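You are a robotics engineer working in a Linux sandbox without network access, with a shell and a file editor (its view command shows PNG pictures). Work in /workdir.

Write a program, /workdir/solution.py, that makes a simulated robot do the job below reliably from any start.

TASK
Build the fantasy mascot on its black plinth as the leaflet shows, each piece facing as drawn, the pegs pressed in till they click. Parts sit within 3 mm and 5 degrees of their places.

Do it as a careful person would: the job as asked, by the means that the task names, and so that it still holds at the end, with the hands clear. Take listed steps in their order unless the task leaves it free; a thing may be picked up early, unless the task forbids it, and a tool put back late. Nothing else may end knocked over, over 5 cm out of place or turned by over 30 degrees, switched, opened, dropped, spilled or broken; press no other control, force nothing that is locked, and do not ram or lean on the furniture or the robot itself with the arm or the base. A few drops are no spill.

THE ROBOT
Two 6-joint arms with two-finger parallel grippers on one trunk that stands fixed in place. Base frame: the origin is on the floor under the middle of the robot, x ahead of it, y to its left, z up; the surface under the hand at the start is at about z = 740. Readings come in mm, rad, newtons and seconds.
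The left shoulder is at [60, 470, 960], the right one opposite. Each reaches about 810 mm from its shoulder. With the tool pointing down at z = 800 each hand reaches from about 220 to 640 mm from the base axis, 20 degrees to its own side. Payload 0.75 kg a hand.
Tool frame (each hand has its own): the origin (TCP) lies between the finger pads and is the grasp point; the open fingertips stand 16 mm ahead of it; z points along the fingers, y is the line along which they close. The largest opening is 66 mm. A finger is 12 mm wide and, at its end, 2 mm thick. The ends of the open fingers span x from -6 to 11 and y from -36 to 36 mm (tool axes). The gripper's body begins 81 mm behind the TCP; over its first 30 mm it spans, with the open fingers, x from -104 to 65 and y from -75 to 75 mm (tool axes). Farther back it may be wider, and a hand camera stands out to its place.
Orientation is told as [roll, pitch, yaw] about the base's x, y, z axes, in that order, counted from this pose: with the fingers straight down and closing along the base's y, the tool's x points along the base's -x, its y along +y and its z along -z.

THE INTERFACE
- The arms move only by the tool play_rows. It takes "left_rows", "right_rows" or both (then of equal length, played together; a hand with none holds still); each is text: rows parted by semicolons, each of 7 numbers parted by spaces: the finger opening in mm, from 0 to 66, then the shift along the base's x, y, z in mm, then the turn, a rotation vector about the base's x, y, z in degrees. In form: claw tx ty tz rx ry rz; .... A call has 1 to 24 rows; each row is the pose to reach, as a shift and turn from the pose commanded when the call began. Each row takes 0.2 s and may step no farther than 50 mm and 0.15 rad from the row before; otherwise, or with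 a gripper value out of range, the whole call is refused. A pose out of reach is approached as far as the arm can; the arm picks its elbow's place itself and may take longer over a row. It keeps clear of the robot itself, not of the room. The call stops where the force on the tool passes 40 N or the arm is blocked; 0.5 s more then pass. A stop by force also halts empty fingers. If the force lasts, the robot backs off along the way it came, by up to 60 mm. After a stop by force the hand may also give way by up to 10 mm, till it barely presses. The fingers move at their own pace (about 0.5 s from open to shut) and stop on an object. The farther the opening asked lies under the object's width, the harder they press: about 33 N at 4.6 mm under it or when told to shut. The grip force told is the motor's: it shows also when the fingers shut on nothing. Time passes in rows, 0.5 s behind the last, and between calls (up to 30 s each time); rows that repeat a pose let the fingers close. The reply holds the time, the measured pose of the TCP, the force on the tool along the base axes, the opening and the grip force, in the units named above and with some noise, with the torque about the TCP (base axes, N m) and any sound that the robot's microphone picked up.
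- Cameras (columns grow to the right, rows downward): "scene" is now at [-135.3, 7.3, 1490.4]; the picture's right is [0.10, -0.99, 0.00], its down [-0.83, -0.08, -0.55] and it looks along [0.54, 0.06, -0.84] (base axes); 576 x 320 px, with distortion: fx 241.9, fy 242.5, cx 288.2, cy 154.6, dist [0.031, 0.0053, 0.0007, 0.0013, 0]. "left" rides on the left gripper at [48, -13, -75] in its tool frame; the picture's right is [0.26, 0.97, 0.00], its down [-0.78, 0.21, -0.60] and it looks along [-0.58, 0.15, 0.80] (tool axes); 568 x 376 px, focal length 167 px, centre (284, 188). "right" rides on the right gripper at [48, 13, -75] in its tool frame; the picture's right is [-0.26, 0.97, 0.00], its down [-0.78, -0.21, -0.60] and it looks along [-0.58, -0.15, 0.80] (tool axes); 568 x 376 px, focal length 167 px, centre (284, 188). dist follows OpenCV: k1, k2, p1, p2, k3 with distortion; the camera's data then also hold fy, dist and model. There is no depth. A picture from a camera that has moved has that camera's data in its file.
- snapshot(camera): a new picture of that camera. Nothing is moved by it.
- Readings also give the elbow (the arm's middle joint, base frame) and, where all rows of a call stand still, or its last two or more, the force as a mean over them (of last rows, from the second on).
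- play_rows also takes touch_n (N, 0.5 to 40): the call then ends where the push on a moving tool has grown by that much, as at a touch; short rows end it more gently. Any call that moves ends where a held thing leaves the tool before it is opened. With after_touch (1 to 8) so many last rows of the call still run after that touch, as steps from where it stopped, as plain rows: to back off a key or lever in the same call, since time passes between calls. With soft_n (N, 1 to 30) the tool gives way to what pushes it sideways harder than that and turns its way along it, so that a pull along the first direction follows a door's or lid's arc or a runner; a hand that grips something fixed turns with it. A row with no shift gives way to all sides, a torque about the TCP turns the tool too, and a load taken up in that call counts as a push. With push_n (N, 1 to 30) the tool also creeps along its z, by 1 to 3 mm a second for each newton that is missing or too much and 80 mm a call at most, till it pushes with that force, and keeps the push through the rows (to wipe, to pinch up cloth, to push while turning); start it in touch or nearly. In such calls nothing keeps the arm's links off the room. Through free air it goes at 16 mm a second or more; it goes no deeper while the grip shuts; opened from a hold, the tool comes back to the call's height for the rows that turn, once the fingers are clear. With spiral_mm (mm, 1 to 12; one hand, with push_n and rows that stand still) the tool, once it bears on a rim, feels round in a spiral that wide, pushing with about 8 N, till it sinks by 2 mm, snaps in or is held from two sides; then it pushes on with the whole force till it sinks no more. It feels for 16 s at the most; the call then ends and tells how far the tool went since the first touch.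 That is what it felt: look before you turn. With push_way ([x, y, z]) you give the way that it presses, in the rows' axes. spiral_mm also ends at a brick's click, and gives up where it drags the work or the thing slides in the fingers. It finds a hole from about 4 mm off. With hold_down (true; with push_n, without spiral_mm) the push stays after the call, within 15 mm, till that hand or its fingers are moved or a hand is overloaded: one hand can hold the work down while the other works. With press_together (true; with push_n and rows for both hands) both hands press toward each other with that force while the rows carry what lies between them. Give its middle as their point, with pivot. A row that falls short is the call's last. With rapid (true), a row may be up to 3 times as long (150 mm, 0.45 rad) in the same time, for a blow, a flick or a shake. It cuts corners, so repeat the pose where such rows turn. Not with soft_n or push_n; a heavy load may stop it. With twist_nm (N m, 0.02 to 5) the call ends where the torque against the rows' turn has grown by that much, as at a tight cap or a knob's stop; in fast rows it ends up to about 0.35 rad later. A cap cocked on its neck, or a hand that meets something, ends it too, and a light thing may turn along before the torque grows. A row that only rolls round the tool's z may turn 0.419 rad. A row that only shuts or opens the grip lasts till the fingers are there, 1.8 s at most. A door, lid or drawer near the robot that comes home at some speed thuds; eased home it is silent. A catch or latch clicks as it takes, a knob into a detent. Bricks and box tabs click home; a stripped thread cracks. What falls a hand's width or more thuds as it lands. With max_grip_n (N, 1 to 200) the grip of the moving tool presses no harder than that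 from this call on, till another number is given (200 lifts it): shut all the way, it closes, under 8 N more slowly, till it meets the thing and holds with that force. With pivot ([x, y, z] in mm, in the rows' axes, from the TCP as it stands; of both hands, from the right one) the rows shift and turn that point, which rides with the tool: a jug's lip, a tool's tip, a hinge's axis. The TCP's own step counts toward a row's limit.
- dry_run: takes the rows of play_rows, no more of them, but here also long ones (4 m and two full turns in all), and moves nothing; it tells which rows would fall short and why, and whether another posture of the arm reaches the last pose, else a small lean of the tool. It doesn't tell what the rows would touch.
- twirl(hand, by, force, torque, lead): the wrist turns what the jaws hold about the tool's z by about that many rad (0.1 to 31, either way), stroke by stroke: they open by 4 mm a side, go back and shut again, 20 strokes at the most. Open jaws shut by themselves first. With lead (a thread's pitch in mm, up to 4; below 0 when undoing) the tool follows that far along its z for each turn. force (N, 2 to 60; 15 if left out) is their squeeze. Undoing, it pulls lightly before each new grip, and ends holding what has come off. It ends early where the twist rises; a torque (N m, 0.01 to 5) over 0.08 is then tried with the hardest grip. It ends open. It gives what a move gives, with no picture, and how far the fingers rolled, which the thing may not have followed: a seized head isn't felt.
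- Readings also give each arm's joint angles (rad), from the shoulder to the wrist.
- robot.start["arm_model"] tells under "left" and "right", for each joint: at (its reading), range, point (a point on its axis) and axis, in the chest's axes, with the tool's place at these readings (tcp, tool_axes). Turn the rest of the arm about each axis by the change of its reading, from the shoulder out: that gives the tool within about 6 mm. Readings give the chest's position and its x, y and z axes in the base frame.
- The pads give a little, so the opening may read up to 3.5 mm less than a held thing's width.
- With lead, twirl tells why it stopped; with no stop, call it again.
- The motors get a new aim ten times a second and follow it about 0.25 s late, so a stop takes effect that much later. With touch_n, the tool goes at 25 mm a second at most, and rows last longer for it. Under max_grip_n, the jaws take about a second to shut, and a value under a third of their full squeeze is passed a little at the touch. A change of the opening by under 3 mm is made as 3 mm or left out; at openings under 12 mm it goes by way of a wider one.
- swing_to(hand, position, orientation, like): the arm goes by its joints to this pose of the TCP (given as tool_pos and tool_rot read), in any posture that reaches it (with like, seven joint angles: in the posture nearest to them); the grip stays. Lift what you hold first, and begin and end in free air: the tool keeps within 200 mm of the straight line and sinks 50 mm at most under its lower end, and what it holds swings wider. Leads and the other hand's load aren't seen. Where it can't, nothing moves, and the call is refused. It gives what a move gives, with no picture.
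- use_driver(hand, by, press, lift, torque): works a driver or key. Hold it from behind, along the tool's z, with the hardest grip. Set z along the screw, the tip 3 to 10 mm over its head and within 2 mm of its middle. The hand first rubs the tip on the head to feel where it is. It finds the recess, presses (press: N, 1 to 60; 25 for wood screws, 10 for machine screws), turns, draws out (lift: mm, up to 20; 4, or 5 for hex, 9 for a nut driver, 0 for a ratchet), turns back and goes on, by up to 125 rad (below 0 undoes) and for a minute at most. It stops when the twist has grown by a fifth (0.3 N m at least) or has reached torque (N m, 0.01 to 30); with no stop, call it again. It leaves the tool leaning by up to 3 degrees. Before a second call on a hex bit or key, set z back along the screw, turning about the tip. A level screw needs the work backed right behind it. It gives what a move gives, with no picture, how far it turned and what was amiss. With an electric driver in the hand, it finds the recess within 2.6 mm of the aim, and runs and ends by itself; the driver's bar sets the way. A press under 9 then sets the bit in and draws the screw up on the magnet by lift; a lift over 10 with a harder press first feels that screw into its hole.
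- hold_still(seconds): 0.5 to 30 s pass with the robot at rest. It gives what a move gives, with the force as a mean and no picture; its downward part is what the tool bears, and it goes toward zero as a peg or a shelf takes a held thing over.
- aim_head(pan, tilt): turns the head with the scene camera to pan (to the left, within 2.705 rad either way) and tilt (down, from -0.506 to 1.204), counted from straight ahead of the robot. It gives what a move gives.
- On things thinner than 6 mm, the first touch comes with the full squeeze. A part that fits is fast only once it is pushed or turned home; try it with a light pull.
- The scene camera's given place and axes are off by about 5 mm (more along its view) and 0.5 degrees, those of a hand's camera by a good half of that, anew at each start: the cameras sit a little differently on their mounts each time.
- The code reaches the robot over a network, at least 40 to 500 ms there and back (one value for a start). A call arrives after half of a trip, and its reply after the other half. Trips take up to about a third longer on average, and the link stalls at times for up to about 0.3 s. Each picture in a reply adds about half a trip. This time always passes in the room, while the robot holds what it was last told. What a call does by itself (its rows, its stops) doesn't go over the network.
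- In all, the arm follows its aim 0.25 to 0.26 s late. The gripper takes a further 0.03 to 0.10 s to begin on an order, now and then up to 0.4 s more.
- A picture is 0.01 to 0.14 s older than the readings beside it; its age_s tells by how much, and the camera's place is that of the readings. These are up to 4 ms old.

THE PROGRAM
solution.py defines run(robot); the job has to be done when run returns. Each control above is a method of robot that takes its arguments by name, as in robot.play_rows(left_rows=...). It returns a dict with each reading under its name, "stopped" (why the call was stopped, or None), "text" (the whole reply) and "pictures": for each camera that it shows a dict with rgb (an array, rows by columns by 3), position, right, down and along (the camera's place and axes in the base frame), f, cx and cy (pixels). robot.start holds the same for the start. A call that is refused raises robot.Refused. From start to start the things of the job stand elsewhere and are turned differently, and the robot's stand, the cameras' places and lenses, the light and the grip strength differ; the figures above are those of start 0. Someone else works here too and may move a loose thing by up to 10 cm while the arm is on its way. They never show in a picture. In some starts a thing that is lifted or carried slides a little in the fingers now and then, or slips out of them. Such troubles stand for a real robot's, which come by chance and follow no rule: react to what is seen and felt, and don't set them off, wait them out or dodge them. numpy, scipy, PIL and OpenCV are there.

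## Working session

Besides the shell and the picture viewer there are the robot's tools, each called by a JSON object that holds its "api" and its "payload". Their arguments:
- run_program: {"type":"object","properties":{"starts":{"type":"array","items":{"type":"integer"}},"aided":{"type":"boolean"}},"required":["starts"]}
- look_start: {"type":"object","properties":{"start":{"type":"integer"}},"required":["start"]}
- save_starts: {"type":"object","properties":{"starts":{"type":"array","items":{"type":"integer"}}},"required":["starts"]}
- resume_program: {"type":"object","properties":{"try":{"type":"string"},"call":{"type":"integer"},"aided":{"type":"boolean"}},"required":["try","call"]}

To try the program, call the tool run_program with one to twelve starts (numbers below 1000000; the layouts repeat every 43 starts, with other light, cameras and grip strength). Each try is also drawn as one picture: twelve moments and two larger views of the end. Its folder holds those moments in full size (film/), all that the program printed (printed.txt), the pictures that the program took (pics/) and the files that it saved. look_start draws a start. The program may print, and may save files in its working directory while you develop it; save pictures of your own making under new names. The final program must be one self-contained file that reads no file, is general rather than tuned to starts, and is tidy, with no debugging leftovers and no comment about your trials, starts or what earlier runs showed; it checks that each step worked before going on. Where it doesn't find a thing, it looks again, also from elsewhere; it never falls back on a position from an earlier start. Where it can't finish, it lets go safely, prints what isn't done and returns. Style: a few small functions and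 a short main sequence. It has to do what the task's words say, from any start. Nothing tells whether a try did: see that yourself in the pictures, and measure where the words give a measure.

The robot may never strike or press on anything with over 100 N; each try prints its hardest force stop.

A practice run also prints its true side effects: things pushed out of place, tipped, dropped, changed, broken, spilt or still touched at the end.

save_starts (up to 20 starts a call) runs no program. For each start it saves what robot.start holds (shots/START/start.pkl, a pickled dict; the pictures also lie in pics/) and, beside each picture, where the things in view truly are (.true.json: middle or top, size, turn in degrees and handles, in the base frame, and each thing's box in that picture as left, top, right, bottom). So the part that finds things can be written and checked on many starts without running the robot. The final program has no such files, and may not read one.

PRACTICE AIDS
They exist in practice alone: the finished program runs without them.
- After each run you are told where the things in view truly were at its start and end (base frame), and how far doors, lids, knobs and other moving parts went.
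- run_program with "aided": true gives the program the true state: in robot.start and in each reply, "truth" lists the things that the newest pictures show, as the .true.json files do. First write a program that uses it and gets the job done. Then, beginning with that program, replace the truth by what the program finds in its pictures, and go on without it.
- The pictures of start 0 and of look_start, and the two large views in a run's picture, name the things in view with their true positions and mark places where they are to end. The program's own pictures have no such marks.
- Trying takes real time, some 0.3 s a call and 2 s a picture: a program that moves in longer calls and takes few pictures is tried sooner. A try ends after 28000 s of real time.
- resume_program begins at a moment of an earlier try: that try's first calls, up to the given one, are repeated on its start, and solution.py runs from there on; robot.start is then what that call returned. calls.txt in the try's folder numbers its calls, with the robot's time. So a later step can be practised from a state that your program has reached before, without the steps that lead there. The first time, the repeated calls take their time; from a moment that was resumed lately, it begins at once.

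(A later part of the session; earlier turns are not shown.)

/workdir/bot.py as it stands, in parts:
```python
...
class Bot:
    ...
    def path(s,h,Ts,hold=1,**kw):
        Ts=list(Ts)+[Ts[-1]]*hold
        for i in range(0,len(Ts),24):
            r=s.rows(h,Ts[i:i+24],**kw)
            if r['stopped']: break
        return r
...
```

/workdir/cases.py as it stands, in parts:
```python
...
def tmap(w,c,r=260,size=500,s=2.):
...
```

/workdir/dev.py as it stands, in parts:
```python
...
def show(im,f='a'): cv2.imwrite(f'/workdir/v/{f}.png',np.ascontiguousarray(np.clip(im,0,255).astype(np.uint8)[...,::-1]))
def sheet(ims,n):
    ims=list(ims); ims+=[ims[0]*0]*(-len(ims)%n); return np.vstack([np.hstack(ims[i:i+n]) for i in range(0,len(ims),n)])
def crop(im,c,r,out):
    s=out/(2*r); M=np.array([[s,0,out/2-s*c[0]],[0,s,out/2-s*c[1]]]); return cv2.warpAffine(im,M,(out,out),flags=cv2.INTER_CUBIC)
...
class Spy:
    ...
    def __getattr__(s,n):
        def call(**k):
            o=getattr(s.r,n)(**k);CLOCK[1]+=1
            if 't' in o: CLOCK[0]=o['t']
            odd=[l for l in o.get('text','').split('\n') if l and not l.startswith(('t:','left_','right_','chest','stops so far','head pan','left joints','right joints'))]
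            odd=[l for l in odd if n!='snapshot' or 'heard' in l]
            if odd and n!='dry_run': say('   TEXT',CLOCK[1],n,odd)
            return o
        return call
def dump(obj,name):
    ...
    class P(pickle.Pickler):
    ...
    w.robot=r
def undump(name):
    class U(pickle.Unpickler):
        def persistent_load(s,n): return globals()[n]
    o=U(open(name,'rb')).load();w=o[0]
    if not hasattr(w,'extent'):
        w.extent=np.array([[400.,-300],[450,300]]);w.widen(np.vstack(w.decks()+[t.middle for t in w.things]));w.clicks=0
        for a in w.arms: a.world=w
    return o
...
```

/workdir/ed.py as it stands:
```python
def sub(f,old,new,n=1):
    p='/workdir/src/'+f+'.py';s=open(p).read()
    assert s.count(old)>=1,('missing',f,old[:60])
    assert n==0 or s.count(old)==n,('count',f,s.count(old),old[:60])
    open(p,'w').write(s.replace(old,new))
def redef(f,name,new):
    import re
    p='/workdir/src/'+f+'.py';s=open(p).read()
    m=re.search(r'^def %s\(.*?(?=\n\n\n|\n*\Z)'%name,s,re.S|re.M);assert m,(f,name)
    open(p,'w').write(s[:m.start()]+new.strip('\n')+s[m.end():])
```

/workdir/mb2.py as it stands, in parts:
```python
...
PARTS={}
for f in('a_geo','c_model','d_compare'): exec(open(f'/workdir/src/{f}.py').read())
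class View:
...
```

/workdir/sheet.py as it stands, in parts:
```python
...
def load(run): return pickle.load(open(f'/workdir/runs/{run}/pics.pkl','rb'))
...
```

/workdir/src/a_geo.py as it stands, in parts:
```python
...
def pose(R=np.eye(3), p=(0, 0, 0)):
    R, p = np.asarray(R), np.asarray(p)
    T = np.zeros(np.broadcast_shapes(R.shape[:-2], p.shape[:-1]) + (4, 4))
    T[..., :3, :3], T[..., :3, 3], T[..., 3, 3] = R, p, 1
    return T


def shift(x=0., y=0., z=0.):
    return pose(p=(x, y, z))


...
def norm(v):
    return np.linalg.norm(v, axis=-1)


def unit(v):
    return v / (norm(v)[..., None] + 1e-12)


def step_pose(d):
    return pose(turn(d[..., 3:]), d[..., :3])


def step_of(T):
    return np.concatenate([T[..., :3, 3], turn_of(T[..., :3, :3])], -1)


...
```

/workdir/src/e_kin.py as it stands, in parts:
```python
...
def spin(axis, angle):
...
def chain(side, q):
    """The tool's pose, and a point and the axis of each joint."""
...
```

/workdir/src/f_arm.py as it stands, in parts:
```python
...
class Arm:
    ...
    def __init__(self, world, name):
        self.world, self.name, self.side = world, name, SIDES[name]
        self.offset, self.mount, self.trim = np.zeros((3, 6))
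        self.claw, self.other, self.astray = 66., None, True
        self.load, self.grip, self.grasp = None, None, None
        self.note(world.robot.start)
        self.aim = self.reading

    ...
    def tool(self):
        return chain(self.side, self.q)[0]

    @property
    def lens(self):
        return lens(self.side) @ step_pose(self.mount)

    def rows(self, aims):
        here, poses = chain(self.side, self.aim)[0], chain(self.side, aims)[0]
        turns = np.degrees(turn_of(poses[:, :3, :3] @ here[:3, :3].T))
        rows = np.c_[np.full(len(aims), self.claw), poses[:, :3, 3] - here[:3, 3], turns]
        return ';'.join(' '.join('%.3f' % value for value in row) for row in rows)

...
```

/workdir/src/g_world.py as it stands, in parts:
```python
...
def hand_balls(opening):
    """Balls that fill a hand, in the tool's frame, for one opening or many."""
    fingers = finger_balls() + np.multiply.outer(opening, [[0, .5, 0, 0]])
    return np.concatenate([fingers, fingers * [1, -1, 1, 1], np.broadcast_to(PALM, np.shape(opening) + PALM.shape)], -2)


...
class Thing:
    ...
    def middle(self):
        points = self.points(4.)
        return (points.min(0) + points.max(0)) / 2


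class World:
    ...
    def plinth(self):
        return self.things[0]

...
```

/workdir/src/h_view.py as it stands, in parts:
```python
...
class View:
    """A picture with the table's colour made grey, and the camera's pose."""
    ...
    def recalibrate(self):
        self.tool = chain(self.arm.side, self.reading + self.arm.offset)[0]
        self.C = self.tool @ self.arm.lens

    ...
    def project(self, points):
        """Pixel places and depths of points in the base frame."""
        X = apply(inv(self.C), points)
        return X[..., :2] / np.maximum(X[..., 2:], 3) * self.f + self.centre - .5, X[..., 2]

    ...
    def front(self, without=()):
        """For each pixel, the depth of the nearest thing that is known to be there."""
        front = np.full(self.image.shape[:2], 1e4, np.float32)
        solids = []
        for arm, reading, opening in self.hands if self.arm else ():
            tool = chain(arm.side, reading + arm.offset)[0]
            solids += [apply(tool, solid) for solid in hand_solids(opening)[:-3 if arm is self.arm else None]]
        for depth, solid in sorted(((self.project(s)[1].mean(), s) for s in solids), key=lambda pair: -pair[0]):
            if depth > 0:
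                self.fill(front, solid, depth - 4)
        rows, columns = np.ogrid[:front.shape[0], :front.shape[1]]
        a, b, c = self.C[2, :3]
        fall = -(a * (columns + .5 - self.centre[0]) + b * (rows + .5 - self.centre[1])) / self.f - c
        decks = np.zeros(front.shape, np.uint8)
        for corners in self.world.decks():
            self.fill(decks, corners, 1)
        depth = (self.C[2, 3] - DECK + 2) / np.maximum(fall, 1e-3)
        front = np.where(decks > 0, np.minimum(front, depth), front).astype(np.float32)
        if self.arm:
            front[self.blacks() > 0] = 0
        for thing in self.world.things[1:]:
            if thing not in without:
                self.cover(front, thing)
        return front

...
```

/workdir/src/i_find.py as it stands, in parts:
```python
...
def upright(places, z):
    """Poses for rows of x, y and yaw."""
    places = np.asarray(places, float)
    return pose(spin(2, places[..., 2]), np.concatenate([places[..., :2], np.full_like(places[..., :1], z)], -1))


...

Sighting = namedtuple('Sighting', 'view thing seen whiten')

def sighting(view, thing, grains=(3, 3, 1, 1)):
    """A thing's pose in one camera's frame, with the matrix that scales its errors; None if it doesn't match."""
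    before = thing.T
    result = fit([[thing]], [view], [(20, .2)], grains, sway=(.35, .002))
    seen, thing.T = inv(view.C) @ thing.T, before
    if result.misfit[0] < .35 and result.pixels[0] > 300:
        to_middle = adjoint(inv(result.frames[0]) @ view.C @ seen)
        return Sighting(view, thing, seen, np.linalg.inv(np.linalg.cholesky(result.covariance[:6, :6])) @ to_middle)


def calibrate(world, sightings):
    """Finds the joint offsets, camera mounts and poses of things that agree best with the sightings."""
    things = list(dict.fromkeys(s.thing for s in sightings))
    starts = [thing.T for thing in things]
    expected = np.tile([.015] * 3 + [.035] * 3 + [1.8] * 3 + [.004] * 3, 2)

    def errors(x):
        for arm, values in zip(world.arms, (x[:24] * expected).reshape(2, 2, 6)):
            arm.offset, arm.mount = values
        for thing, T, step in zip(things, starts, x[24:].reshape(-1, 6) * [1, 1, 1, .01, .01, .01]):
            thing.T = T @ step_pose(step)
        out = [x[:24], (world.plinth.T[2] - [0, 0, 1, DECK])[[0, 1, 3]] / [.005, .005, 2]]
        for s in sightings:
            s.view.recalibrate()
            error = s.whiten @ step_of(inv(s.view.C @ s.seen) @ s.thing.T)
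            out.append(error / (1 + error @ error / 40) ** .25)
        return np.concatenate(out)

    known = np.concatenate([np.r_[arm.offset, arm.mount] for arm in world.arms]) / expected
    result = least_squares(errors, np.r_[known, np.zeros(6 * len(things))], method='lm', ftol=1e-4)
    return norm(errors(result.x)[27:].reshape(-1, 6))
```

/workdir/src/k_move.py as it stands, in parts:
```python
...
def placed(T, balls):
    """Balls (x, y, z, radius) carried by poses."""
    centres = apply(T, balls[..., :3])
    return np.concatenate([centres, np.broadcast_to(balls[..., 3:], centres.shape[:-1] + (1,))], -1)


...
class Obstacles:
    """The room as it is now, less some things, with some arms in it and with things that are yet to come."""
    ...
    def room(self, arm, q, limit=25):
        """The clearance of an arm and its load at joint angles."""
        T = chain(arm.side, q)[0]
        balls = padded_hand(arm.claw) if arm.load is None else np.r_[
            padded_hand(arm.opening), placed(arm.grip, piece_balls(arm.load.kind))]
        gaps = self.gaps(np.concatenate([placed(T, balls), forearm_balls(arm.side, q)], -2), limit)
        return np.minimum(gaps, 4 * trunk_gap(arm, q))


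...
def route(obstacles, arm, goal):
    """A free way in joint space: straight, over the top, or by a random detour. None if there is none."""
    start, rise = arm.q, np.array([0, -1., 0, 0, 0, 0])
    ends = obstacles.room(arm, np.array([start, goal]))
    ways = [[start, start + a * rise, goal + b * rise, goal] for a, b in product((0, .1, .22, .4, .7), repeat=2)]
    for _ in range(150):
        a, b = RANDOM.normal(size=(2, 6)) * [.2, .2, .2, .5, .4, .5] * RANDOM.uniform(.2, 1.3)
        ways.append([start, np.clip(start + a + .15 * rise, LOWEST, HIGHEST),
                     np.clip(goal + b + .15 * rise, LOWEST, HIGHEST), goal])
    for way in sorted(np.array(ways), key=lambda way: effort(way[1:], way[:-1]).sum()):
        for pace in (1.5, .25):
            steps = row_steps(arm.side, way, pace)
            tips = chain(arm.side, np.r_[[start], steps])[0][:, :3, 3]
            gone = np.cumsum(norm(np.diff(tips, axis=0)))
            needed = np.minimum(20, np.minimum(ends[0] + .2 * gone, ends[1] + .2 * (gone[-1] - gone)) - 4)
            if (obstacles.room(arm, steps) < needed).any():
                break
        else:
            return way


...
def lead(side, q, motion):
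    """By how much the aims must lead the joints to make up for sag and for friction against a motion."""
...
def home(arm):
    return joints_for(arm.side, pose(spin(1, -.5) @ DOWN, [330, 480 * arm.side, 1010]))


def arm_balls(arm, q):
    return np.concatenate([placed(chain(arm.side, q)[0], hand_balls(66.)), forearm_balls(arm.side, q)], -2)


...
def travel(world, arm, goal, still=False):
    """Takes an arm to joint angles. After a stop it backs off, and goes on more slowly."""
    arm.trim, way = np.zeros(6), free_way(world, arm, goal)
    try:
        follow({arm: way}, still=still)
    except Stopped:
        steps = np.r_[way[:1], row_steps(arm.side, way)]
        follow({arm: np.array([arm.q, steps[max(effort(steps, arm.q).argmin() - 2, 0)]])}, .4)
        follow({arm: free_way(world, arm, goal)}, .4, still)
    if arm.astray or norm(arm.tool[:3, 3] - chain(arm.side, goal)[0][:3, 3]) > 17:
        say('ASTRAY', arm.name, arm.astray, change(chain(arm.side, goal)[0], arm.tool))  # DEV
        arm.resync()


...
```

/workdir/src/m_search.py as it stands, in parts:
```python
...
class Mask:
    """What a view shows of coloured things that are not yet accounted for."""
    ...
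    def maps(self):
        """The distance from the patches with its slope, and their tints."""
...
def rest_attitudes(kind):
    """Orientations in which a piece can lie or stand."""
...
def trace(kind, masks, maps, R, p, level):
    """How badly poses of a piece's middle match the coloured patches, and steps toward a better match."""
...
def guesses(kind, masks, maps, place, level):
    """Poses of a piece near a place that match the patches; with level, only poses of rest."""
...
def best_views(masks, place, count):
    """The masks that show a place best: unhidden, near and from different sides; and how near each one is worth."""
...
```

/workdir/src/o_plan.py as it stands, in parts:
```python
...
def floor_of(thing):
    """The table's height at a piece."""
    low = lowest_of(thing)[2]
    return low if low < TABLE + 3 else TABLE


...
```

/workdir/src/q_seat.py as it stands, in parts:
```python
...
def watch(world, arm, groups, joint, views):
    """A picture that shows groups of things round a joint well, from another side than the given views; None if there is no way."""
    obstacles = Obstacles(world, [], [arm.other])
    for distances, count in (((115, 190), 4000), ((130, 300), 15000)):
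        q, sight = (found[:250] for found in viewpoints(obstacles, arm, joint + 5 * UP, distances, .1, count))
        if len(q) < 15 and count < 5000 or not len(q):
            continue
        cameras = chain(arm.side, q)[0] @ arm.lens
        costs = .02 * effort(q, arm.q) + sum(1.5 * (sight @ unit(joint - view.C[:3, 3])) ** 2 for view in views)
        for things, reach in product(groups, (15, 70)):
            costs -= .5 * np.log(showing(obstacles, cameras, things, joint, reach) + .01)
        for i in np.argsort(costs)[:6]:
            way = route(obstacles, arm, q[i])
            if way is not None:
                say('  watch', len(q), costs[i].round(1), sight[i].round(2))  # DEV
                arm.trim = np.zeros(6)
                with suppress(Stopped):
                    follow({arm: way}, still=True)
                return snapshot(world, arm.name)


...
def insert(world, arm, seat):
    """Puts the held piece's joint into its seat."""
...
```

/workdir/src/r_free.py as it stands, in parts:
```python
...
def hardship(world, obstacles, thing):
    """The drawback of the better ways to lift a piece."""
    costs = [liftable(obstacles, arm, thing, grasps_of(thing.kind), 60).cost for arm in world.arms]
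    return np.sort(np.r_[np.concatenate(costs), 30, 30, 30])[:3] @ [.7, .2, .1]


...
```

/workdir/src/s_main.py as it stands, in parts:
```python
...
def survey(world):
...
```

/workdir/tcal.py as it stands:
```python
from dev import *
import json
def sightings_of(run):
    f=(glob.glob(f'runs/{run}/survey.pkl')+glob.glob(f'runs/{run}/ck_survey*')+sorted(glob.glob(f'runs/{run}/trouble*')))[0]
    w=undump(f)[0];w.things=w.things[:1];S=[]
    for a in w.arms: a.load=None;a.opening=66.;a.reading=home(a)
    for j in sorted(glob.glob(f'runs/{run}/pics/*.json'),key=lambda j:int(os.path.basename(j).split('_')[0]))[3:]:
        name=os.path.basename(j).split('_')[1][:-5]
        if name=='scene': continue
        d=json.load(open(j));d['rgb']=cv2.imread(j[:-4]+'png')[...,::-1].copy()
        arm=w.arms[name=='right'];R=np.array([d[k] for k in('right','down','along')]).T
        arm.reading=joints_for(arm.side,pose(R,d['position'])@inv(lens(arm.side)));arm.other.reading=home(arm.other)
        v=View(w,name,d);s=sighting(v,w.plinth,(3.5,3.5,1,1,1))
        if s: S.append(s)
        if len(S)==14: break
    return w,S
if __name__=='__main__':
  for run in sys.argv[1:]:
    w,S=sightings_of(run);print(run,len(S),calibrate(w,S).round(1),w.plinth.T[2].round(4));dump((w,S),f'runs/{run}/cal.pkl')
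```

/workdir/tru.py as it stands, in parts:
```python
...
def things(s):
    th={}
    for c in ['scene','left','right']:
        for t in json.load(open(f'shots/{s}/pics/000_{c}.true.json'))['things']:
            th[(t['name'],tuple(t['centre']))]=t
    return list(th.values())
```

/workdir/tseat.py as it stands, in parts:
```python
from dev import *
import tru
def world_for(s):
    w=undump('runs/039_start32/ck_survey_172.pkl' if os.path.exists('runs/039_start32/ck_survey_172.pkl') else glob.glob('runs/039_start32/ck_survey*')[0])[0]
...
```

```bash
cd /workdir; cat > tcal2.py <<'E'
from dev import *
runs='036_start19 039_start0 039_start32 041_start12 041_start17 041_start21 041_start5 017_start9 017_start29 016_start8 016_start39'.split()
def model(w,S,base=0,stand=0,flex=0,links=0,show=False):
    T0=w.plinth.T
    exp=np.r_[np.tile([.015]*3+[.035]*3+[1.8]*3+[.004]*3,2),np.tile([4.]*3+[.008]*3,2)*base,np.array([4,.008,.008])*stand,np.ones(4)*flex*.01,np.ones(6)*links]
    def err(x):
        v=x[:-6]*exp;P=T0@step_pose(x[-6:]*[1,1,1,.01,.01,.01]);out=[x[:-6],(P[2]-[0,0,1,DECK])[[0,1,3]]/([.0005,.0005,.3] if stand or base else [.005,.005,2])]
        F=step_pose(np.array([0,0,v[36],v[37],v[38],0]));F=shift(450,0,740)@F@shift(-450,0,-740)
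        for s in S:
            a=s.view.arm;k=int(a.side<0);off,m=v[12*k:12*k+6],v[12*k+6:12*k+12];sh=shift(60,470*a.side,960)
            B=sh@step_pose(v[24+6*k:30+6*k])@inv(sh)
            q=s.view.reading+off
            if flex:
                l=lead(a.side,q,0)/.01;q=q+np.r_[0,v[39:43]*l[1:5],0]
            T,p,ax=chain(a.side,q)
            if links:
                T=T.copy();T[:3,3]+=unit(p[2]-p[1])*v[43+3*k]+unit(p[3]-p[2])*v[44+3*k]+T[:3,2]*v[45+3*k]
            C=F@B@T@lens(a.side)@step_pose(m)
            out.append(s.whiten@step_of(inv(C@s.seen)@P))
        return np.concatenate(out)
    x0=np.zeros(len(exp)+6);x0[:24]=np.concatenate([np.r_[a.offset,a.mount] for a in w.arms])/exp[:24]
    r=least_squares(err,x0,method='lm',ftol=1e-5);e=err(r.x)
    if show: v=r.x[:-6]*exp;print('   off',v[:6],v[12:18],'\n   base',v[24:36],'stand',v[36:39],'flex',v[39:43],'links',v[43:])
    return '%.0f+%.0f'%((e[-6*len(S):]**2).sum(),(e[:-6*len(S)]**2).sum())
for run in runs:
    w,S=undump(f'runs/{run}/cal.pkl')
    print(run,'plain',model(w,S),'stand',model(w,S,stand=1),'base',model(w,S,base=1),'flex',model(w,S,stand=1,flex=1),'links',model(w,S,stand=1,links=2),'all',model(w,S,1,1,1,2,show=run[-2:] in('19','12','39')),flush=True)
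E
timeout 570 python3 tcal2.py
```

```text
   off [-0.013  0.004 -0.003  0.027  0.004 -0.043] [-0.029  0.003 -0.007  0.173 -0.036 -0.019] 
   base [-1.172  6.25  -0.712  0.008 -0.005  0.004  1.171 -6.249  3.062 -0.001  0.002 -0.008] stand [2.35  0.    0.001] flex [ 0.003 -0.001  0.001 -0.004] links [-1.331 -1.    -0.346  0.608 -0.401 -1.811]
036_start19 plain 206+62 stand 206+62 base 109+55 flex 202+63 links 128+70 all 104+53
039_start0 plain 29+12 stand 29+12 base 12+13 flex 29+11 links 24+12 all 10+13
039_start32 plain 23+19 stand 23+19 base 21+18 flex 21+20 links 21+19 all 18+19
   off [ 0.006 -0.005  0.002 -0.048  0.032 -0.071] [ 0.002 -0.007 -0.005  0.009  0.029  0.04 ] 
   base [-0.28  -0.044 -0.283 -0.006  0.007 -0.002  0.293  0.042 -1.269  0.006  0.004  0.001] stand [-1.552  0.001  0.008] flex [ 0.    -0.001 -0.003 -0.002] links [-1.104 -0.246  0.189  0.996  0.527 -1.097]
041_start12 plain 36+35 stand 31+25 base 29+25 flex 31+24 links 29+24 all 26+19
041_start17 plain 16+17 stand 16+16 base 9+14 flex 16+16 links 14+13 all 9+11
041_start21 plain 21+12 stand 21+11 base 18+12 flex 21+11 links 20+11 all 16+11
041_start5 plain 31+20 stand 31+19 base 20+19 flex 23+20 links 24+17 all 18+15
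017_start9 plain 47+18 stand 47+17 base 31+19 flex 40+18 links 44+16 all 29+17
017_start29 plain 9+9 stand 9+9 base 8+9 flex 8+9 links 8+8 all 7+8
016_start8 plain 65+33 stand 65+33 base 34+28 flex 48+36 links 49+29 all 32+26
   off [ 0.003 -0.001  0.005  0.014 -0.006  0.04 ] [-0.01  -0.013  0.01   0.008  0.038 -0.046] 
   base [-0.957 -0.401 -0.765 -0.002 -0.007 -0.001  0.96   0.402 -0.139  0.002  0.011 -0.003] stand [-0.903 -0.002  0.003] flex [-0.001  0.    -0.     0.002] links [-0.332 -0.324  0.368 -1.662 -0.142  1.425]
016_start39 plain 104+13 stand 103+13 base 71+17 flex 102+13 links 100+11 all 68+15
```

```bash
cd /workdir; cat > tcal3.py <<'E'
from dev import *
runs='036_start19 039_start0 017_start9 016_start8 016_start39 041_start12'.split()
def chain2(side,q,d):
    # d: (6,6) small pose errors in front of each joint
    T=shift(60,470*side,960)
    for k,(ax,sg,L) in enumerate(((2,-side,(0,0,0)),(1,1,UPPER),(1,1,(0,0,300)),(2,-side,(0,0,0)),(1,1,(0,0,0)),(2,-side,(0,0,HAND)))):
        T=T@d[k]@pose(spin(ax,sg*q[k]))@shift(*L)
    return T
def model(w,S,base=0,gain=0,pos=0,rot=0,sin2=0,show=False):
    T0=w.plinth.T
    per=np.r_[[.015]*3+[.04]*3+[1.8]*3+[.004]*3,np.array([3.]*3+[.006]*3)*base,np.ones(6)*gain,np.tile([pos]*3+[rot]*3,5),np.ones(12)*sin2]
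    exp=np.tile(per,2);on=exp>0
    def err(x):
        v=np.zeros(len(exp));v[on]=x[:-6]*exp[on];v=v.reshape(2,-1);P=T0@step_pose(x[-6:]*[1,1,1,.01,.01,.01]);out=[x[:-6],(P[2]-[0,0,1,DECK])[[0,1,3]]/([.0005,.0005,.3] if base else [.005,.005,2])]
        D=[step_pose(np.r_[u[12:18],u[24:54]].reshape(6,6)) for u in v];M=[step_pose(u[6:12]) for u in v]
        for s in S:
            a=s.view.arm;k=int(a.side<0);u=v[k];r=s.view.reading
            q=r+u[:6]+u[18:24]*(r-[.8,.3,1.4,0,1.2,0])+u[54:60]*np.sin(2*r)+u[60:66]*np.cos(2*r)
            C=chain2(a.side,q,D[k])@lens(a.side)@M[k]
            out.append(s.whiten@step_of(inv(C@s.seen)@P))
        err.v=v;return np.concatenate(out)
    x0=np.zeros((2,len(per)))
    for k,a in enumerate(w.arms): x0[k,:12]=np.r_[a.offset,a.mount]/per[:12]
    r=least_squares(err,np.r_[x0.ravel()[on],np.zeros(6)],method='lm',ftol=1e-4);e=err(r.x)
    ev=np.linalg.slogdet(r.jac.T@r.jac)[1]
    if show: print('   ',err.v[:,:24])
    return '%.0f+%.0f=%.0f'%((e[-6*len(S):]**2).sum(),(e[:-6*len(S)]**2).sum(),(e**2).sum()+ev)
for run in runs:
    w,S=undump(f'runs/{run}/cal.pkl')
    print(run,'plain',model(w,S),'base',model(w,S,base=1),'gain',model(w,S,base=1,gain=.005),'pos',model(w,S,base=1,pos=1),'rot',model(w,S,base=1,rot=.004),'sin',model(w,S,base=1,sin2=.003),flush=True)
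E
timeout 570 python3 tcal3.py
```

```text
036_start19 plain 206+55=386 base 110+55=307 gain 95+58=318 pos 100+54=308 rot 63+60=284 sin 69+65=303
039_start0 plain 29+10=167 base 12+12=171 gain 10+12=191 pos 10+12=180 rot 10+13=188 sin 10+12=193
017_start9 plain 47+16=188 base 32+18=194 gain 28+18=212 pos 30+17=202 rot 29+19=210 sin 27+19=215
016_start8 plain 65+30=219 base 35+27=205 gain 33+26=224 pos 25+26=205 rot 18+28=206 sin 29+26=225
016_start39 plain 104+12=242 base 72+18=236 gain 65+17=251 pos 65+17=240 rot 64+20=250 sin 63+18=254
041_start12 plain 36+33=194 base 30+27=202 gain 24+25=215 pos 28+26=208 rot 24+29=214 sin 22+27=216
```

```bash
cd /workdir; cp -r src bak/src_ctx11a
python3 - <<'E'
import re
from ed import *
sub('f_arm',"""        self.offset, self.mount, self.trim = np.zeros((3, 6))
""","""        (self.offset, self.mount, self.trim), self.base = np.zeros((3, 6)), pose()
""")
sub('f_arm',"""        return chain(self.side, self.q)[0]
""","""        return self.pose_at(self.q)
""")
sub('f_arm',"""    def rows(self, aims):""","""    def pose_at(self, q):
        return self.base @ chain(self.side, q)[0]

    def joints_for(self, T):
        return joints_for(self.side, inv(self.base) @ T)

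    def rows(self, aims):""")
sub('h_view',"chain(self.arm.side, self.reading + self.arm.offset)[0]","self.arm.pose_at(self.reading + self.arm.offset)")
sub('h_view',"chain(arm.side, reading + arm.offset)[0]","arm.pose_at(reading + arm.offset)")
sub('k_move',"        T = chain(arm.side, q)[0]\n","        T = arm.pose_at(q)\n")
sub('k_move',"chain(arm.side, np.r_[[start], steps])[0]","arm.pose_at(np.r_[[start], steps])")
sub('k_move',"placed(chain(arm.side, q)[0], hand_balls(66.))","placed(arm.pose_at(q), hand_balls(66.))")
sub('k_move',"chain(arm.side, goal)[0]","arm.pose_at(goal)",0)
sub('l_survey',"""            T = chain(arm.side, q)[0]
            q = q[(placed(T, hand_balls(66.))""","""            q = q[(placed(arm.pose_at(q), hand_balls(66.))""")
sub('q_seat',"chain(arm.side, q)[0] @ arm.lens","arm.pose_at(q) @ arm.lens")
for f in 'k_move l_survey o_plan p_hands q_seat r_free s_main'.split():
    p=f'src/{f}.py';s=open(p).read();s=re.sub(r'joints_for\((arm|giver|taker)\.side, ',r'\1.joints_for(',s);open(p,'w').write(s)
redef('i_find','calibrate','''
def calibrate(world, sightings):
    """Finds the arms' joint offsets, camera mounts and footings that agree best with sightings of the plinth."""
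    expected = np.tile([.015] * 3 + [.04] * 3 + [1.8] * 3 + [.004] * 3 + [3] * 3 + [.006] * 3, 2)

    def errors(x):
        for arm, (offset, mount, footing) in zip(world.arms, (x[:-3] * expected).reshape(2, 3, 6)):
            shoulder = shift(60, 470 * arm.side, 960)
            arm.offset, arm.mount, arm.base = offset, mount, shoulder @ step_pose(footing) @ inv(shoulder)
        world.plinth.T, out = upright(x[-3:], DECK), [x[:-3]]
        for s in sightings:
            s.view.recalibrate()
            error = s.whiten @ step_of(inv(s.view.C @ s.seen) @ world.plinth.T)
            out.append(error / (1 + error @ error / 40) ** .25)
        return np.concatenate(out)

    result = least_squares(errors, np.r_[0 * expected, place_of(world.plinth.T)], method='lm', ftol=1e-4)
    return norm(errors(result.x)[len(expected):].reshape(-1, 6))
''')
redef('i_find','bounds','''
def place_of(T):
    return np.r_[T[:2, 3], np.arctan2(T[1, 0], T[0, 0])]


def bounds(near, mm, rad):
    """Bounds on x, y and yaw round a pose, and how many places to try within them."""
    return place_of(near) - [mm, mm, rad], place_of(near) + [mm, mm, rad], 800
''')
sub('i_find',"'view thing seen whiten'","'view seen whiten'")
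sub('i_find',"Sighting(view, thing, seen,","Sighting(view, seen,")
sub('o_plan',"return low if low < TABLE + 3 else TABLE","return low if low < TABLE + 4 else TABLE")
s=open('dev.py').read()
s=s.replace("    return o\nNAME","    for a in w.arms:\n        if not hasattr(a,'base'): a.base=pose()\n    return o\nNAME");open('dev.py','w').write(s)
E
grep -n "chain(\|joints_for(" src/[f-s]*.py | grep -v "arm.joints_for" | cut -c1-170; time python3 tcal.py 036_start19 041_start12 016_start8
```

```text
src/f_arm.py:23:        finer = joints_for(self.side, T)
src/f_arm.py:42:        return self.base @ chain(self.side, q)[0]
src/f_arm.py:44:    def joints_for(self, T):
src/f_arm.py:45:        return joints_for(self.side, inv(self.base) @ T)
src/f_arm.py:48:        here, poses = chain(self.side, self.aim)[0], chain(self.side, aims)[0]
src/f_arm.py:56:        T = chain(self.side, self.aim)[0]
src/f_arm.py:67:    T = chain(side, fine)[0]
src/k_move.py:26:    points = chain(side, q)[1]
src/k_move.py:35:    x, y, z, radius = np.moveaxis(placed(chain(arm.side, q - arm.offset)[0], np.r_[PALM, rail, [[0, 0, 0, 20]]]), -1, 0)
src/k_move.py:122:    T, points, axes = chain(side, q)
src/p_hands.py:158:    a, b = giver.joints_for(tools @ back), taker.joints_for(tools @ giver.grip @ grasp.G[0] @ back)
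src/p_hands.py:180:    taker.note_pose(chain(taker.side, taker.reading)[0])
036_start19 14 [2.8 1.8 2.3 1.5 3.7 2.9 2.3 3.9 2.3 2.1 4.4 1.8 1.2 1.3] [  0.   0.   1. 762.]
041_start12 14 [2.  1.9 2.3 1.2 1.6 0.6 1.4 1.7 1.4 0.7 1.1 1.2 0.8 1.1] [  0.   0.   1. 762.]Traceback (most recent call last):
  File "/workdir/tcal.py", line 19, in <module>
    w,S=sightings_of(run);print(run,len(S),calibrate(w,S).round(1),w.plinth.T[2].round(4));dump((w,S),f'runs/{run}/cal.pkl')
        ~~~~~~~~~~~~^^^^^
  File "/workdir/tcal.py", line 5, in sightings_of
    w=undump(f)[0];w.things=w.things[:1];S=[]
      ~~~~~~^^^
  File "/workdir/dev.py", line 38, in undump
    o=U(open(name,'rb')).load();w=o[0]
TypeError: Sighting.__new__() takes 4 positional arguments but 5 were given

real	0m3.119s
user	0m3.207s
sys	0m0.076s
```

```bash
cd /workdir; python3 - <<'E'
s=open('dev.py').read()
s=s.replace("def persistent_load(s,n): return globals()[n]","def persistent_load(s,n): return OldS if n=='Sighting' else globals()[n]")
s=s.replace("def undump(name):","class OldS(tuple):\n    def __new__(c,*a): return Sighting(a[0],*a[-2:])\ndef undump(name):")
open('dev.py','w').write(s)
E
cat tru.py; cat tw.py | head -30; python3 - <<'E'
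import sys;sys.path.insert(0,'/workdir')
from tru import *
for t in things(21).values() if isinstance(things(21),dict) else things(21): print(str(t)[:210])
E
ls runs/041_start21 | head -30
```

```text
import json
def things(s):
    th={}
    for c in ['scene','left','right']:
        for t in json.load(open(f'shots/{s}/pics/000_{c}.true.json'))['things']:
            th[(t['name'],tuple(t['centre']))]=t
    return list(th.values())
from tseat import *
for s in map(int,sys.argv[1:]):
    w,p=world_for(s)
    for seat in SEATS[:-2]: t=Thing(seat.kind,goal_of(w,seat));t.seated=True;w.things.append(t)
    seats=SEATS[-2:];out=[]
    while seats:
        seat=hardest(w,seats);seats.remove(seat);o=Obstacles(w)
        g=[seatable(o,a,seat.kind,grasps_of(seat.kind),goal_of(w,seat),250) for a in w.arms]
        out.append('%s %s'%(seat.kind[0],['%.0f/%d'%(x.cost.min(initial=99),len(x.cost)) for x in g]))
        t=Thing(seat.kind,goal_of(w,seat));t.seated=True;w.things.append(t)
    print(s,p['centre'][:2],p['yaw'],' '.join(out),flush=True)
{'name': 'mascot plinth', 'centre': [465.0, -70.0, 751.0], 'size': [210.0, 110.0, 22.0], 'yaw': -90.0, 'tilt': 0, 'foot_top_z': [740.0, 762.0], 'box': [334, 62, 453, 140]}
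{'name': 'mascot body', 'centre': [401.0, 174.0, 773.0], 'size': [170.0, 58.0, 66.0], 'yaw': -84.0, 'tilt': 0, 'foot_top_z': [740.0, 806.0], 'box': [482, 4, 568, 64]}
{'name': 'front leg', 'centre': [561.0, -179.0, 749.0], 'size': [32.0, 18.0, 82.0], 'yaw': 22.0, 'tilt': 90, 'foot_top_z': [738.0, 760.0], 'box': [322, 153, 341, 167]}
{'name': 'front leg', 'centre': [449.0, 349.0, 749.0], 'size': [32.0, 18.0, 82.0], 'yaw': -138.0, 'tilt': 90, 'foot_top_z': [738.0, 760.0]}
{'name': 'big hind leg', 'centre': [661.0, 118.0, 750.0], 'size': [43.0, 20.0, 82.0], 'yaw': -43.0, 'tilt': 89, 'foot_top_z': [737.0, 762.0]}
{'name': 'big hind leg', 'centre': [609.0, -9.0, 750.0], 'size': [43.0, 20.0, 82.0], 'yaw': -137.0, 'tilt': 89, 'foot_top_z': [737.0, 762.0]}
{'name': 'back spine', 'centre': [390.0, -245.0, 771.0], 'size': [18.0, 9.0, 44.0], 'yaw': -90.0, 'tilt': 1, 'foot_top_z': [749.0, 793.0], 'box': [297, 86, 305, 93]}
{'name': 'back spine', 'centre': [390.0, -287.0, 771.0], 'size': [18.0, 9.0, 44.0], 'yaw': 90.0, 'tilt': 1, 'foot_top_z': [749.0, 793.0], 'box': [275, 92, 284, 98]}
{'name': 'back spine', 'centre': [391.0, -332.0, 771.0], 'size': [18.0, 9.0, 44.0], 'yaw': 0.0, 'tilt': 1, 'foot_top_z': [749.0, 793.0], 'box': [255, 96, 260, 109]}
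{'name': 'back spine', 'centre': [390.0, -377.0, 771.0], 'size': [18.0, 9.0, 44.0], 'yaw': -90.0, 'tilt': 1, 'foot_top_z': [749.0, 793.0], 'box': [229, 103, 241, 110]}
{'name': 'back spine', 'centre': [390.0, -419.0, 771.0], 'size': [18.0, 9.0, 44.0], 'yaw': 90.0, 'tilt': 1, 'foot_top_z': [749.0, 793.0], 'box': [213, 108, 221, 114]}
{'name': 'ruffed neck', 'centre': [294.0, 7.0, 757.0], 'size': [38.0, 42.0, 68.0], 'yaw': 162.0, 'tilt': 59, 'foot_top_z': [723.0, 791.0]}
{'name': 'curved tail', 'centre': [645.0, 171.0, 748.0], 'size': [38.0, 18.0, 92.0], 'yaw': 170.0, 'tilt': 93, 'foot_top_z': [734.0, 763.0]}
{'name': 'left wing', 'centre': [561.0, -431.0, 763.0], 'size': [75.0, 41.0, 111.0], 'yaw': -67.0, 'tilt': 69, 'foot_top_z': [723.0, 802.0], 'box': [230, 166, 262, 189]}
{'name': 'right wing', 'centre': [590.0, -106.0, 747.0], 'size': [75.0, 41.0, 111.0], 'yaw': -153.0, 'tilt': 112, 'foot_top_z': [706.0, 788.0]}
{'name': 'mascot head', 'centre': [345.0, 393.0, 761.0], 'size': [87.0, 50.0, 43.0], 'yaw': -6.0, 'tilt': 0, 'foot_top_z': [740.0, 783.0]}
cal.pkl
calls.txt
end.pkl
film
film.png
pics
printed.txt
say.txt
solution.py
survey.pkl
trouble_230.pkl
trouble_239.pkl
trouble_259.pkl
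trouble_269.pkl
```

```bash
cd /workdir; cat t2.py; cat > t3.py <<'E'
from cases import *
ims=[]
for run in('041_start12','041_start21','041_start17'):
    w=undump(f'runs/{run}/survey.pkl')[0]
    ims.append(tmap(w,[560,0,0],330,620))
    t0=time.time()
    print(run,[(t.kind,t.middle[:2].round().tolist(),round(h,1)) for t in w.things[1:] for h in[hardship(w,Obstacles(w,[t]),t)] if h>6],time.time()-t0)
show(sheet(ims,3))
E
python3 t3.py
```

```text
from cases import *
ims=[]
for c in cases:
    w,t,seat=case(*c);t0=time.time();plans=plan_moves(w,t)
    print(c,'now %.1f'%hardship(w,Obstacles(w,[t]),t),len(plans),[(round(p[0],1),p[1].func.__name__[:4],p[1].args[1].name[0]) for p in plans[:4]],'%.0f s'%(time.time()-t0))
    s=2.;im=np.full((700*2,1300*2,3),200,np.uint8)
    P=lambda p:np.stack([(650-p[...,1])*s,(850-p[...,0])*s],-1).astype(np.int32);Q=lambda p:tuple(map(int,P(p)))
    for d in w.decks(): cv2.fillConvexPoly(im,P(d),(150,130,100))
    L=leaflet_corners(w.leaflet);cv2.polylines(im,[P(L[[0,1,5,4]])],True,(0,0,0))
    pts=np.vstack([u.points(.7) for u in w.things]);col=np.vstack([cloud(u.kind,.7)[2] for u in w.things]);o=np.argsort(pts[:,2])
    u=P(pts[o]);im[u[:,1],u[:,0]]=col[o];im[u[:,1]+1,u[:,0]]=col[o];im[u[:,1],u[:,0]+1]=col[o]
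    if plans and plans[0][1].func is push:
        _,arm,_,start,stroke,out=plans[0][1].args;T=t.T@start.G[0];tip=apply(T,np.array([4,0,16.]))
        u=P(apply(out,cloud(t.kind,2.)[0]));im[u[:,1],u[:,0]]=(0,0,255)
        cv2.arrowedLine(im,Q(tip),Q(tip+stroke),(255,0,0),2)
        for b in placed(T,hand_balls(0.))[::2]: cv2.circle(im,Q(b),int(b[3]*s),(0,120,0))
    ims.append(crop(im,P(t.middle),260,340))
show(sheet(ims,4))
041_start12 [('right wing', [634.0, 21.0], np.float64(30.0)), ('hind leg', [708.0, 329.0], np.float64(12.8)), ('left ear', [616.0, -55.0], np.float64(30.0))] 6.932285785675049
041_start21 [('right wing', [584.0, -102.0], np.float64(30.0)), ('hind leg', [662.0, 125.0], np.float64(30.0)), ('hind leg', [611.0, -3.0], np.float64(6.6)), ('tail', [645.0, 178.0], np.float64(11.8))] 1.6294779777526855
041_start17 [('left wing', [615.0, -82.0], np.float64(30.0)), ('tail', [592.0, 334.0], np.float64(11.7))] 2.27500057220459
```

View /workdir/v/a.png

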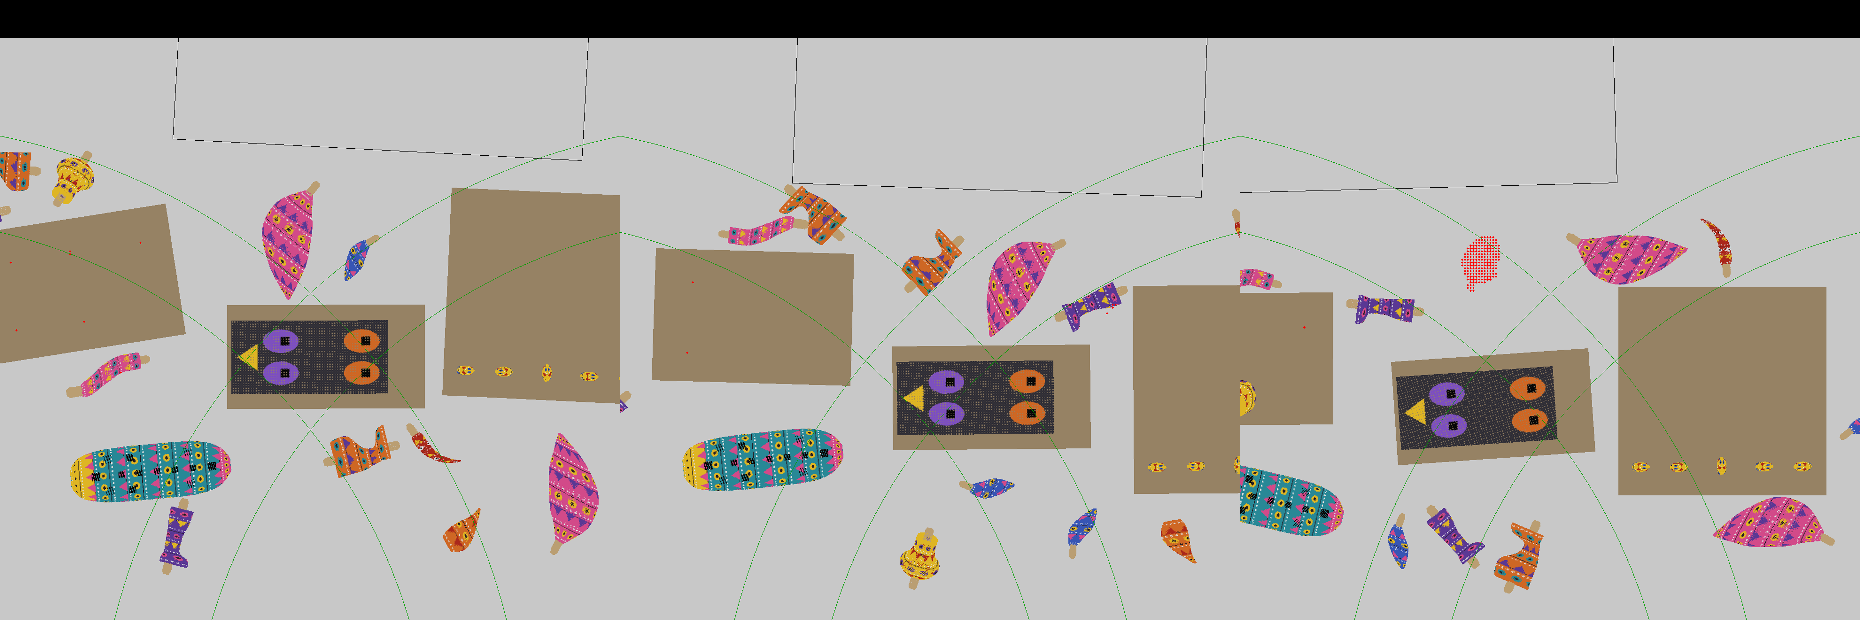

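```bash
cd /workdir; grep -A3 -E "\] orange" runs/041_start17/say.txt | cut -c1-160 | head -40; cat exp_prep.py; cat ts.py | head -30
```

```text
[202 19] orange 179.6 [133. 137. 154. 304.]
[202 19]     [566. 474. 757.] [('hind leg', 0.1), ('hind leg', 0.1)]
[202 19]     [566. 474. 757.] [('hind leg', 0.09)]
[213 20] orange 157.7 [135. 153. 165. 251.]
[213 20]     [292.  34. 757.] [('hind leg', 0.07), ('hind leg', 0.07), ('hind leg', 0.07)]
[213 21]     [292.  34. 757.] [('hind leg', 0.07)]
[225 21] pink 148.2 [148. 153. 158. 299.]
--
[264 25] orange 99.2 [141. 147. 152. 289.]
[264 25]     [615.  71. 753.] []
[264 25]     [615.  71. 753.] []
[264 25] orange 40.9 [123. 136. 137. 271.]
[264 25]     [600.  76. 765.] []
[264 25]     [600.  76. 765.] []
[264 25] orange 28.2 [155. 155. 162. 316.]
[264 25]     [629.  65. 747.] []
[264 25]     [629.  65. 747.] []
[264 25] orange 22.4 [140. 146. 155. 237.]
[264 25]     [612.  88. 748.] []
[264 25]     [612.  88. 748.] []
[272 26] yellow 23.5 [136. 144. 163. 219.]
--
[340 36] orange 92.6 [141. 146. 151. 288.]
[340 36]     [615.  72. 753.] []
[340 36]     [615.  72. 753.] []
[340 36] orange 40.0 [123. 136. 136. 271.]
[340 36]     [600.  76. 765.] []
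[340 36]     [600.  76. 765.] []
[340 36] orange 29.5 [154. 155. 162. 316.]
[340 36]     [629.  64. 748.] []
[340 36]     [629.  64. 748.] []
[340 36] orange 21.4 [140. 147. 155. 237.]
[340 37]     [613.  88. 748.] []
[340 37]     [613.  88. 748.] []
[340 37] FOUND 19 [ 275.277 -387.247  626.384  492.424] ['flame']
--
[401 61] orange 4.9 [248. 313. 363. 417.]
[401 62]     [582. 322. 768.] []
[401 62]     [582. 322. 768.] []
[408 62] orange 6.5 [219. 271. 364. 642.]
# survey, then only the moves that make hard pieces easy; hard picks are carried out and laid down again
from dev import *
import dev
class Picked(Exception): pass
def run(robot):
    w=World(Spy(robot));survey(w);dump((w,),'survey.pkl')
    say('FOUND',len(w.things)-1,w.extent.ravel(),[k for k in {s.kind for s in SEATS} if lacking(w,k)])
    clear_site(w);real=dev.pick
    for seat in SEATS:
        loose=[t for t in w.things if t.kind==seat.kind and not t.seated]
        if not loose: continue
        h=[hardship(w,Obstacles(w,[t]),t) for t in loose];t=loose[int(np.argmax(h))]
        if max(h)<5.5 or seat.kind in getattr(w,'did',[]): continue
        w.did=getattr(w,'did',[])+[seat.kind]
        say('HARD %.1f'%max(h),describe(t))
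        others=[u for u in loose if u is not t]
        for u in others: u.seated=True
        job=Job(w,seat);poses={'plinth':w.plinth.T}
        for s in SEATS: poses[s.kind]=poses[s.host]@shift(*s.place)
        job.seat=Seat(seat.kind,'plinth',tuple((inv(w.plinth.T)@poses[seat.kind])[:3,3]))
        for k in range(4):
            try:
                arm=fetch(w,job);say('GOT',seat.kind,arm.opening);lay_down(w,arm);break
            except Trouble as e:
                trouble_dump(w,e)
                with suppress(Trouble):
                    clear_hands(w)
                    if job.thing in w.things: find_again(w,job.thing)
        for u in others: u.seated=False
    clear_hands(w);say('END');dump((w,),'end.pkl')
# test the piece search on saved surveys
import dev,tru,cProfile,pstats
from dev import *
V_='-v' in sys.argv
dev.say=print if V_ else lambda *a:0
for run in [a for a in sys.argv[1:] if a[0]!='-']:
    w,S,V,M,_=undump(f'runs/{run}/survey.pkl');t0=time.time();w.things=w.things[:1];w.clutter=np.zeros((0,3));V=_ if '-all' in sys.argv else V+[s.view for s in S];V=[v for v in V if v.arm];n=int(run.split('start')[1])%43
    pr=cProfile.Profile()
    if '-p' in sys.argv: pr.enable()
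    w.racks=w.racks or find_racks(V[:28]);take_stock(w,V);pr.disable();print(run,'%.0f s'%(time.time()-t0),len(w.things),'missing',[k for _,_,ks in SORTS for k in ks if lacking(w,k)],len(w.racks))
    if '-p' in sys.argv: pstats.Stats(pr).sort_stats('cumtime').print_stats(28)
    TT=[t for t in tru.things(n) if NAME.get(t['name'],t['name']).replace('right','left') in PARTS]
    for t in w.things[1:]:
        u=min(TT,key=lambda u:norm(t.middle-u['centre']));yaw=np.degrees(np.arctan2(t.T[1,0],t.T[0,0]));tilt=np.degrees(np.arccos(np.clip(t.T[2,2],-1,1)))
        if norm(t.middle-u['centre'])>25:
            if V_ or t.kind.split()[-1] not in('horn','ear','flame'): print('   ?',describe(t))
        elif NAME.get(u['name'],u['name'])!=t.kind or abs((yaw-u['yaw']+180)%360-180)*np.hypot(t.T[0,0],t.T[1,0])>6 or abs(tilt-u['tilt'])>6: print('   BAD',describe(t),u['name'],u['centre'],u['yaw'],u['tilt'])
    dump((w,V),f'/tmp/w{n}.pkl')
```

```bash
cd /workdir; cat > t3.py <<'E'
from dev import *
import json
def views_from(w,run,calls):
    V=[]
    for j in sorted(glob.glob(f'runs/{run}/pics/*.json'),key=lambda j:int(os.path.basename(j).split('_')[0])):
        c,name=os.path.basename(j)[:-5].split('_')
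        if name=='scene' or not calls[0]<=int(c)<=calls[1]: continue
        d=json.load(open(j));d['rgb']=cv2.imread(j[:-4]+'png')[...,::-1].copy()
        arm=w.arms[name=='right'];R=np.array([d[k] for k in('right','down','along')]).T
        arm.reading=joints_for(arm.side,pose(R,d['position'])@inv(lens(arm.side)));arm.other.reading=home(arm.other)
        V.append(View(w,name,d));V[-1].call=int(c)
    return V
if __name__=='__main__':
    w=undump('runs/041_start17/survey.pkl')[0];V=views_from(w,'041_start17',(40,200));M=[Mask(v) for v in V]
    place=np.array([615,71,753.]);masks=list(best_views(M,place,4));maps=[m.maps() for m in masks]
    ims=[crop(m.view.image,m.view.project(place)[0],50,300) for m in masks]+[crop(np.dstack([m.paint*28,(m.open>50)*100,m.paint*0]).astype(np.uint8),m.view.project(place)[0],50,300) for m in masks]
    show(sheet(ims,4))
    import dev
    for level in(True,False): print(len(guesses('flame',masks,maps,place,level)))
    R=rest_attitudes('flame');c,_=trace('flame',masks,maps,R,np.tile(place,(len(R),1)),True);print(np.sort(c)[:5])
E
python3 t3.py
```

```text
0
0
[14.699 15.042 16.003 16.138 16.159]
```

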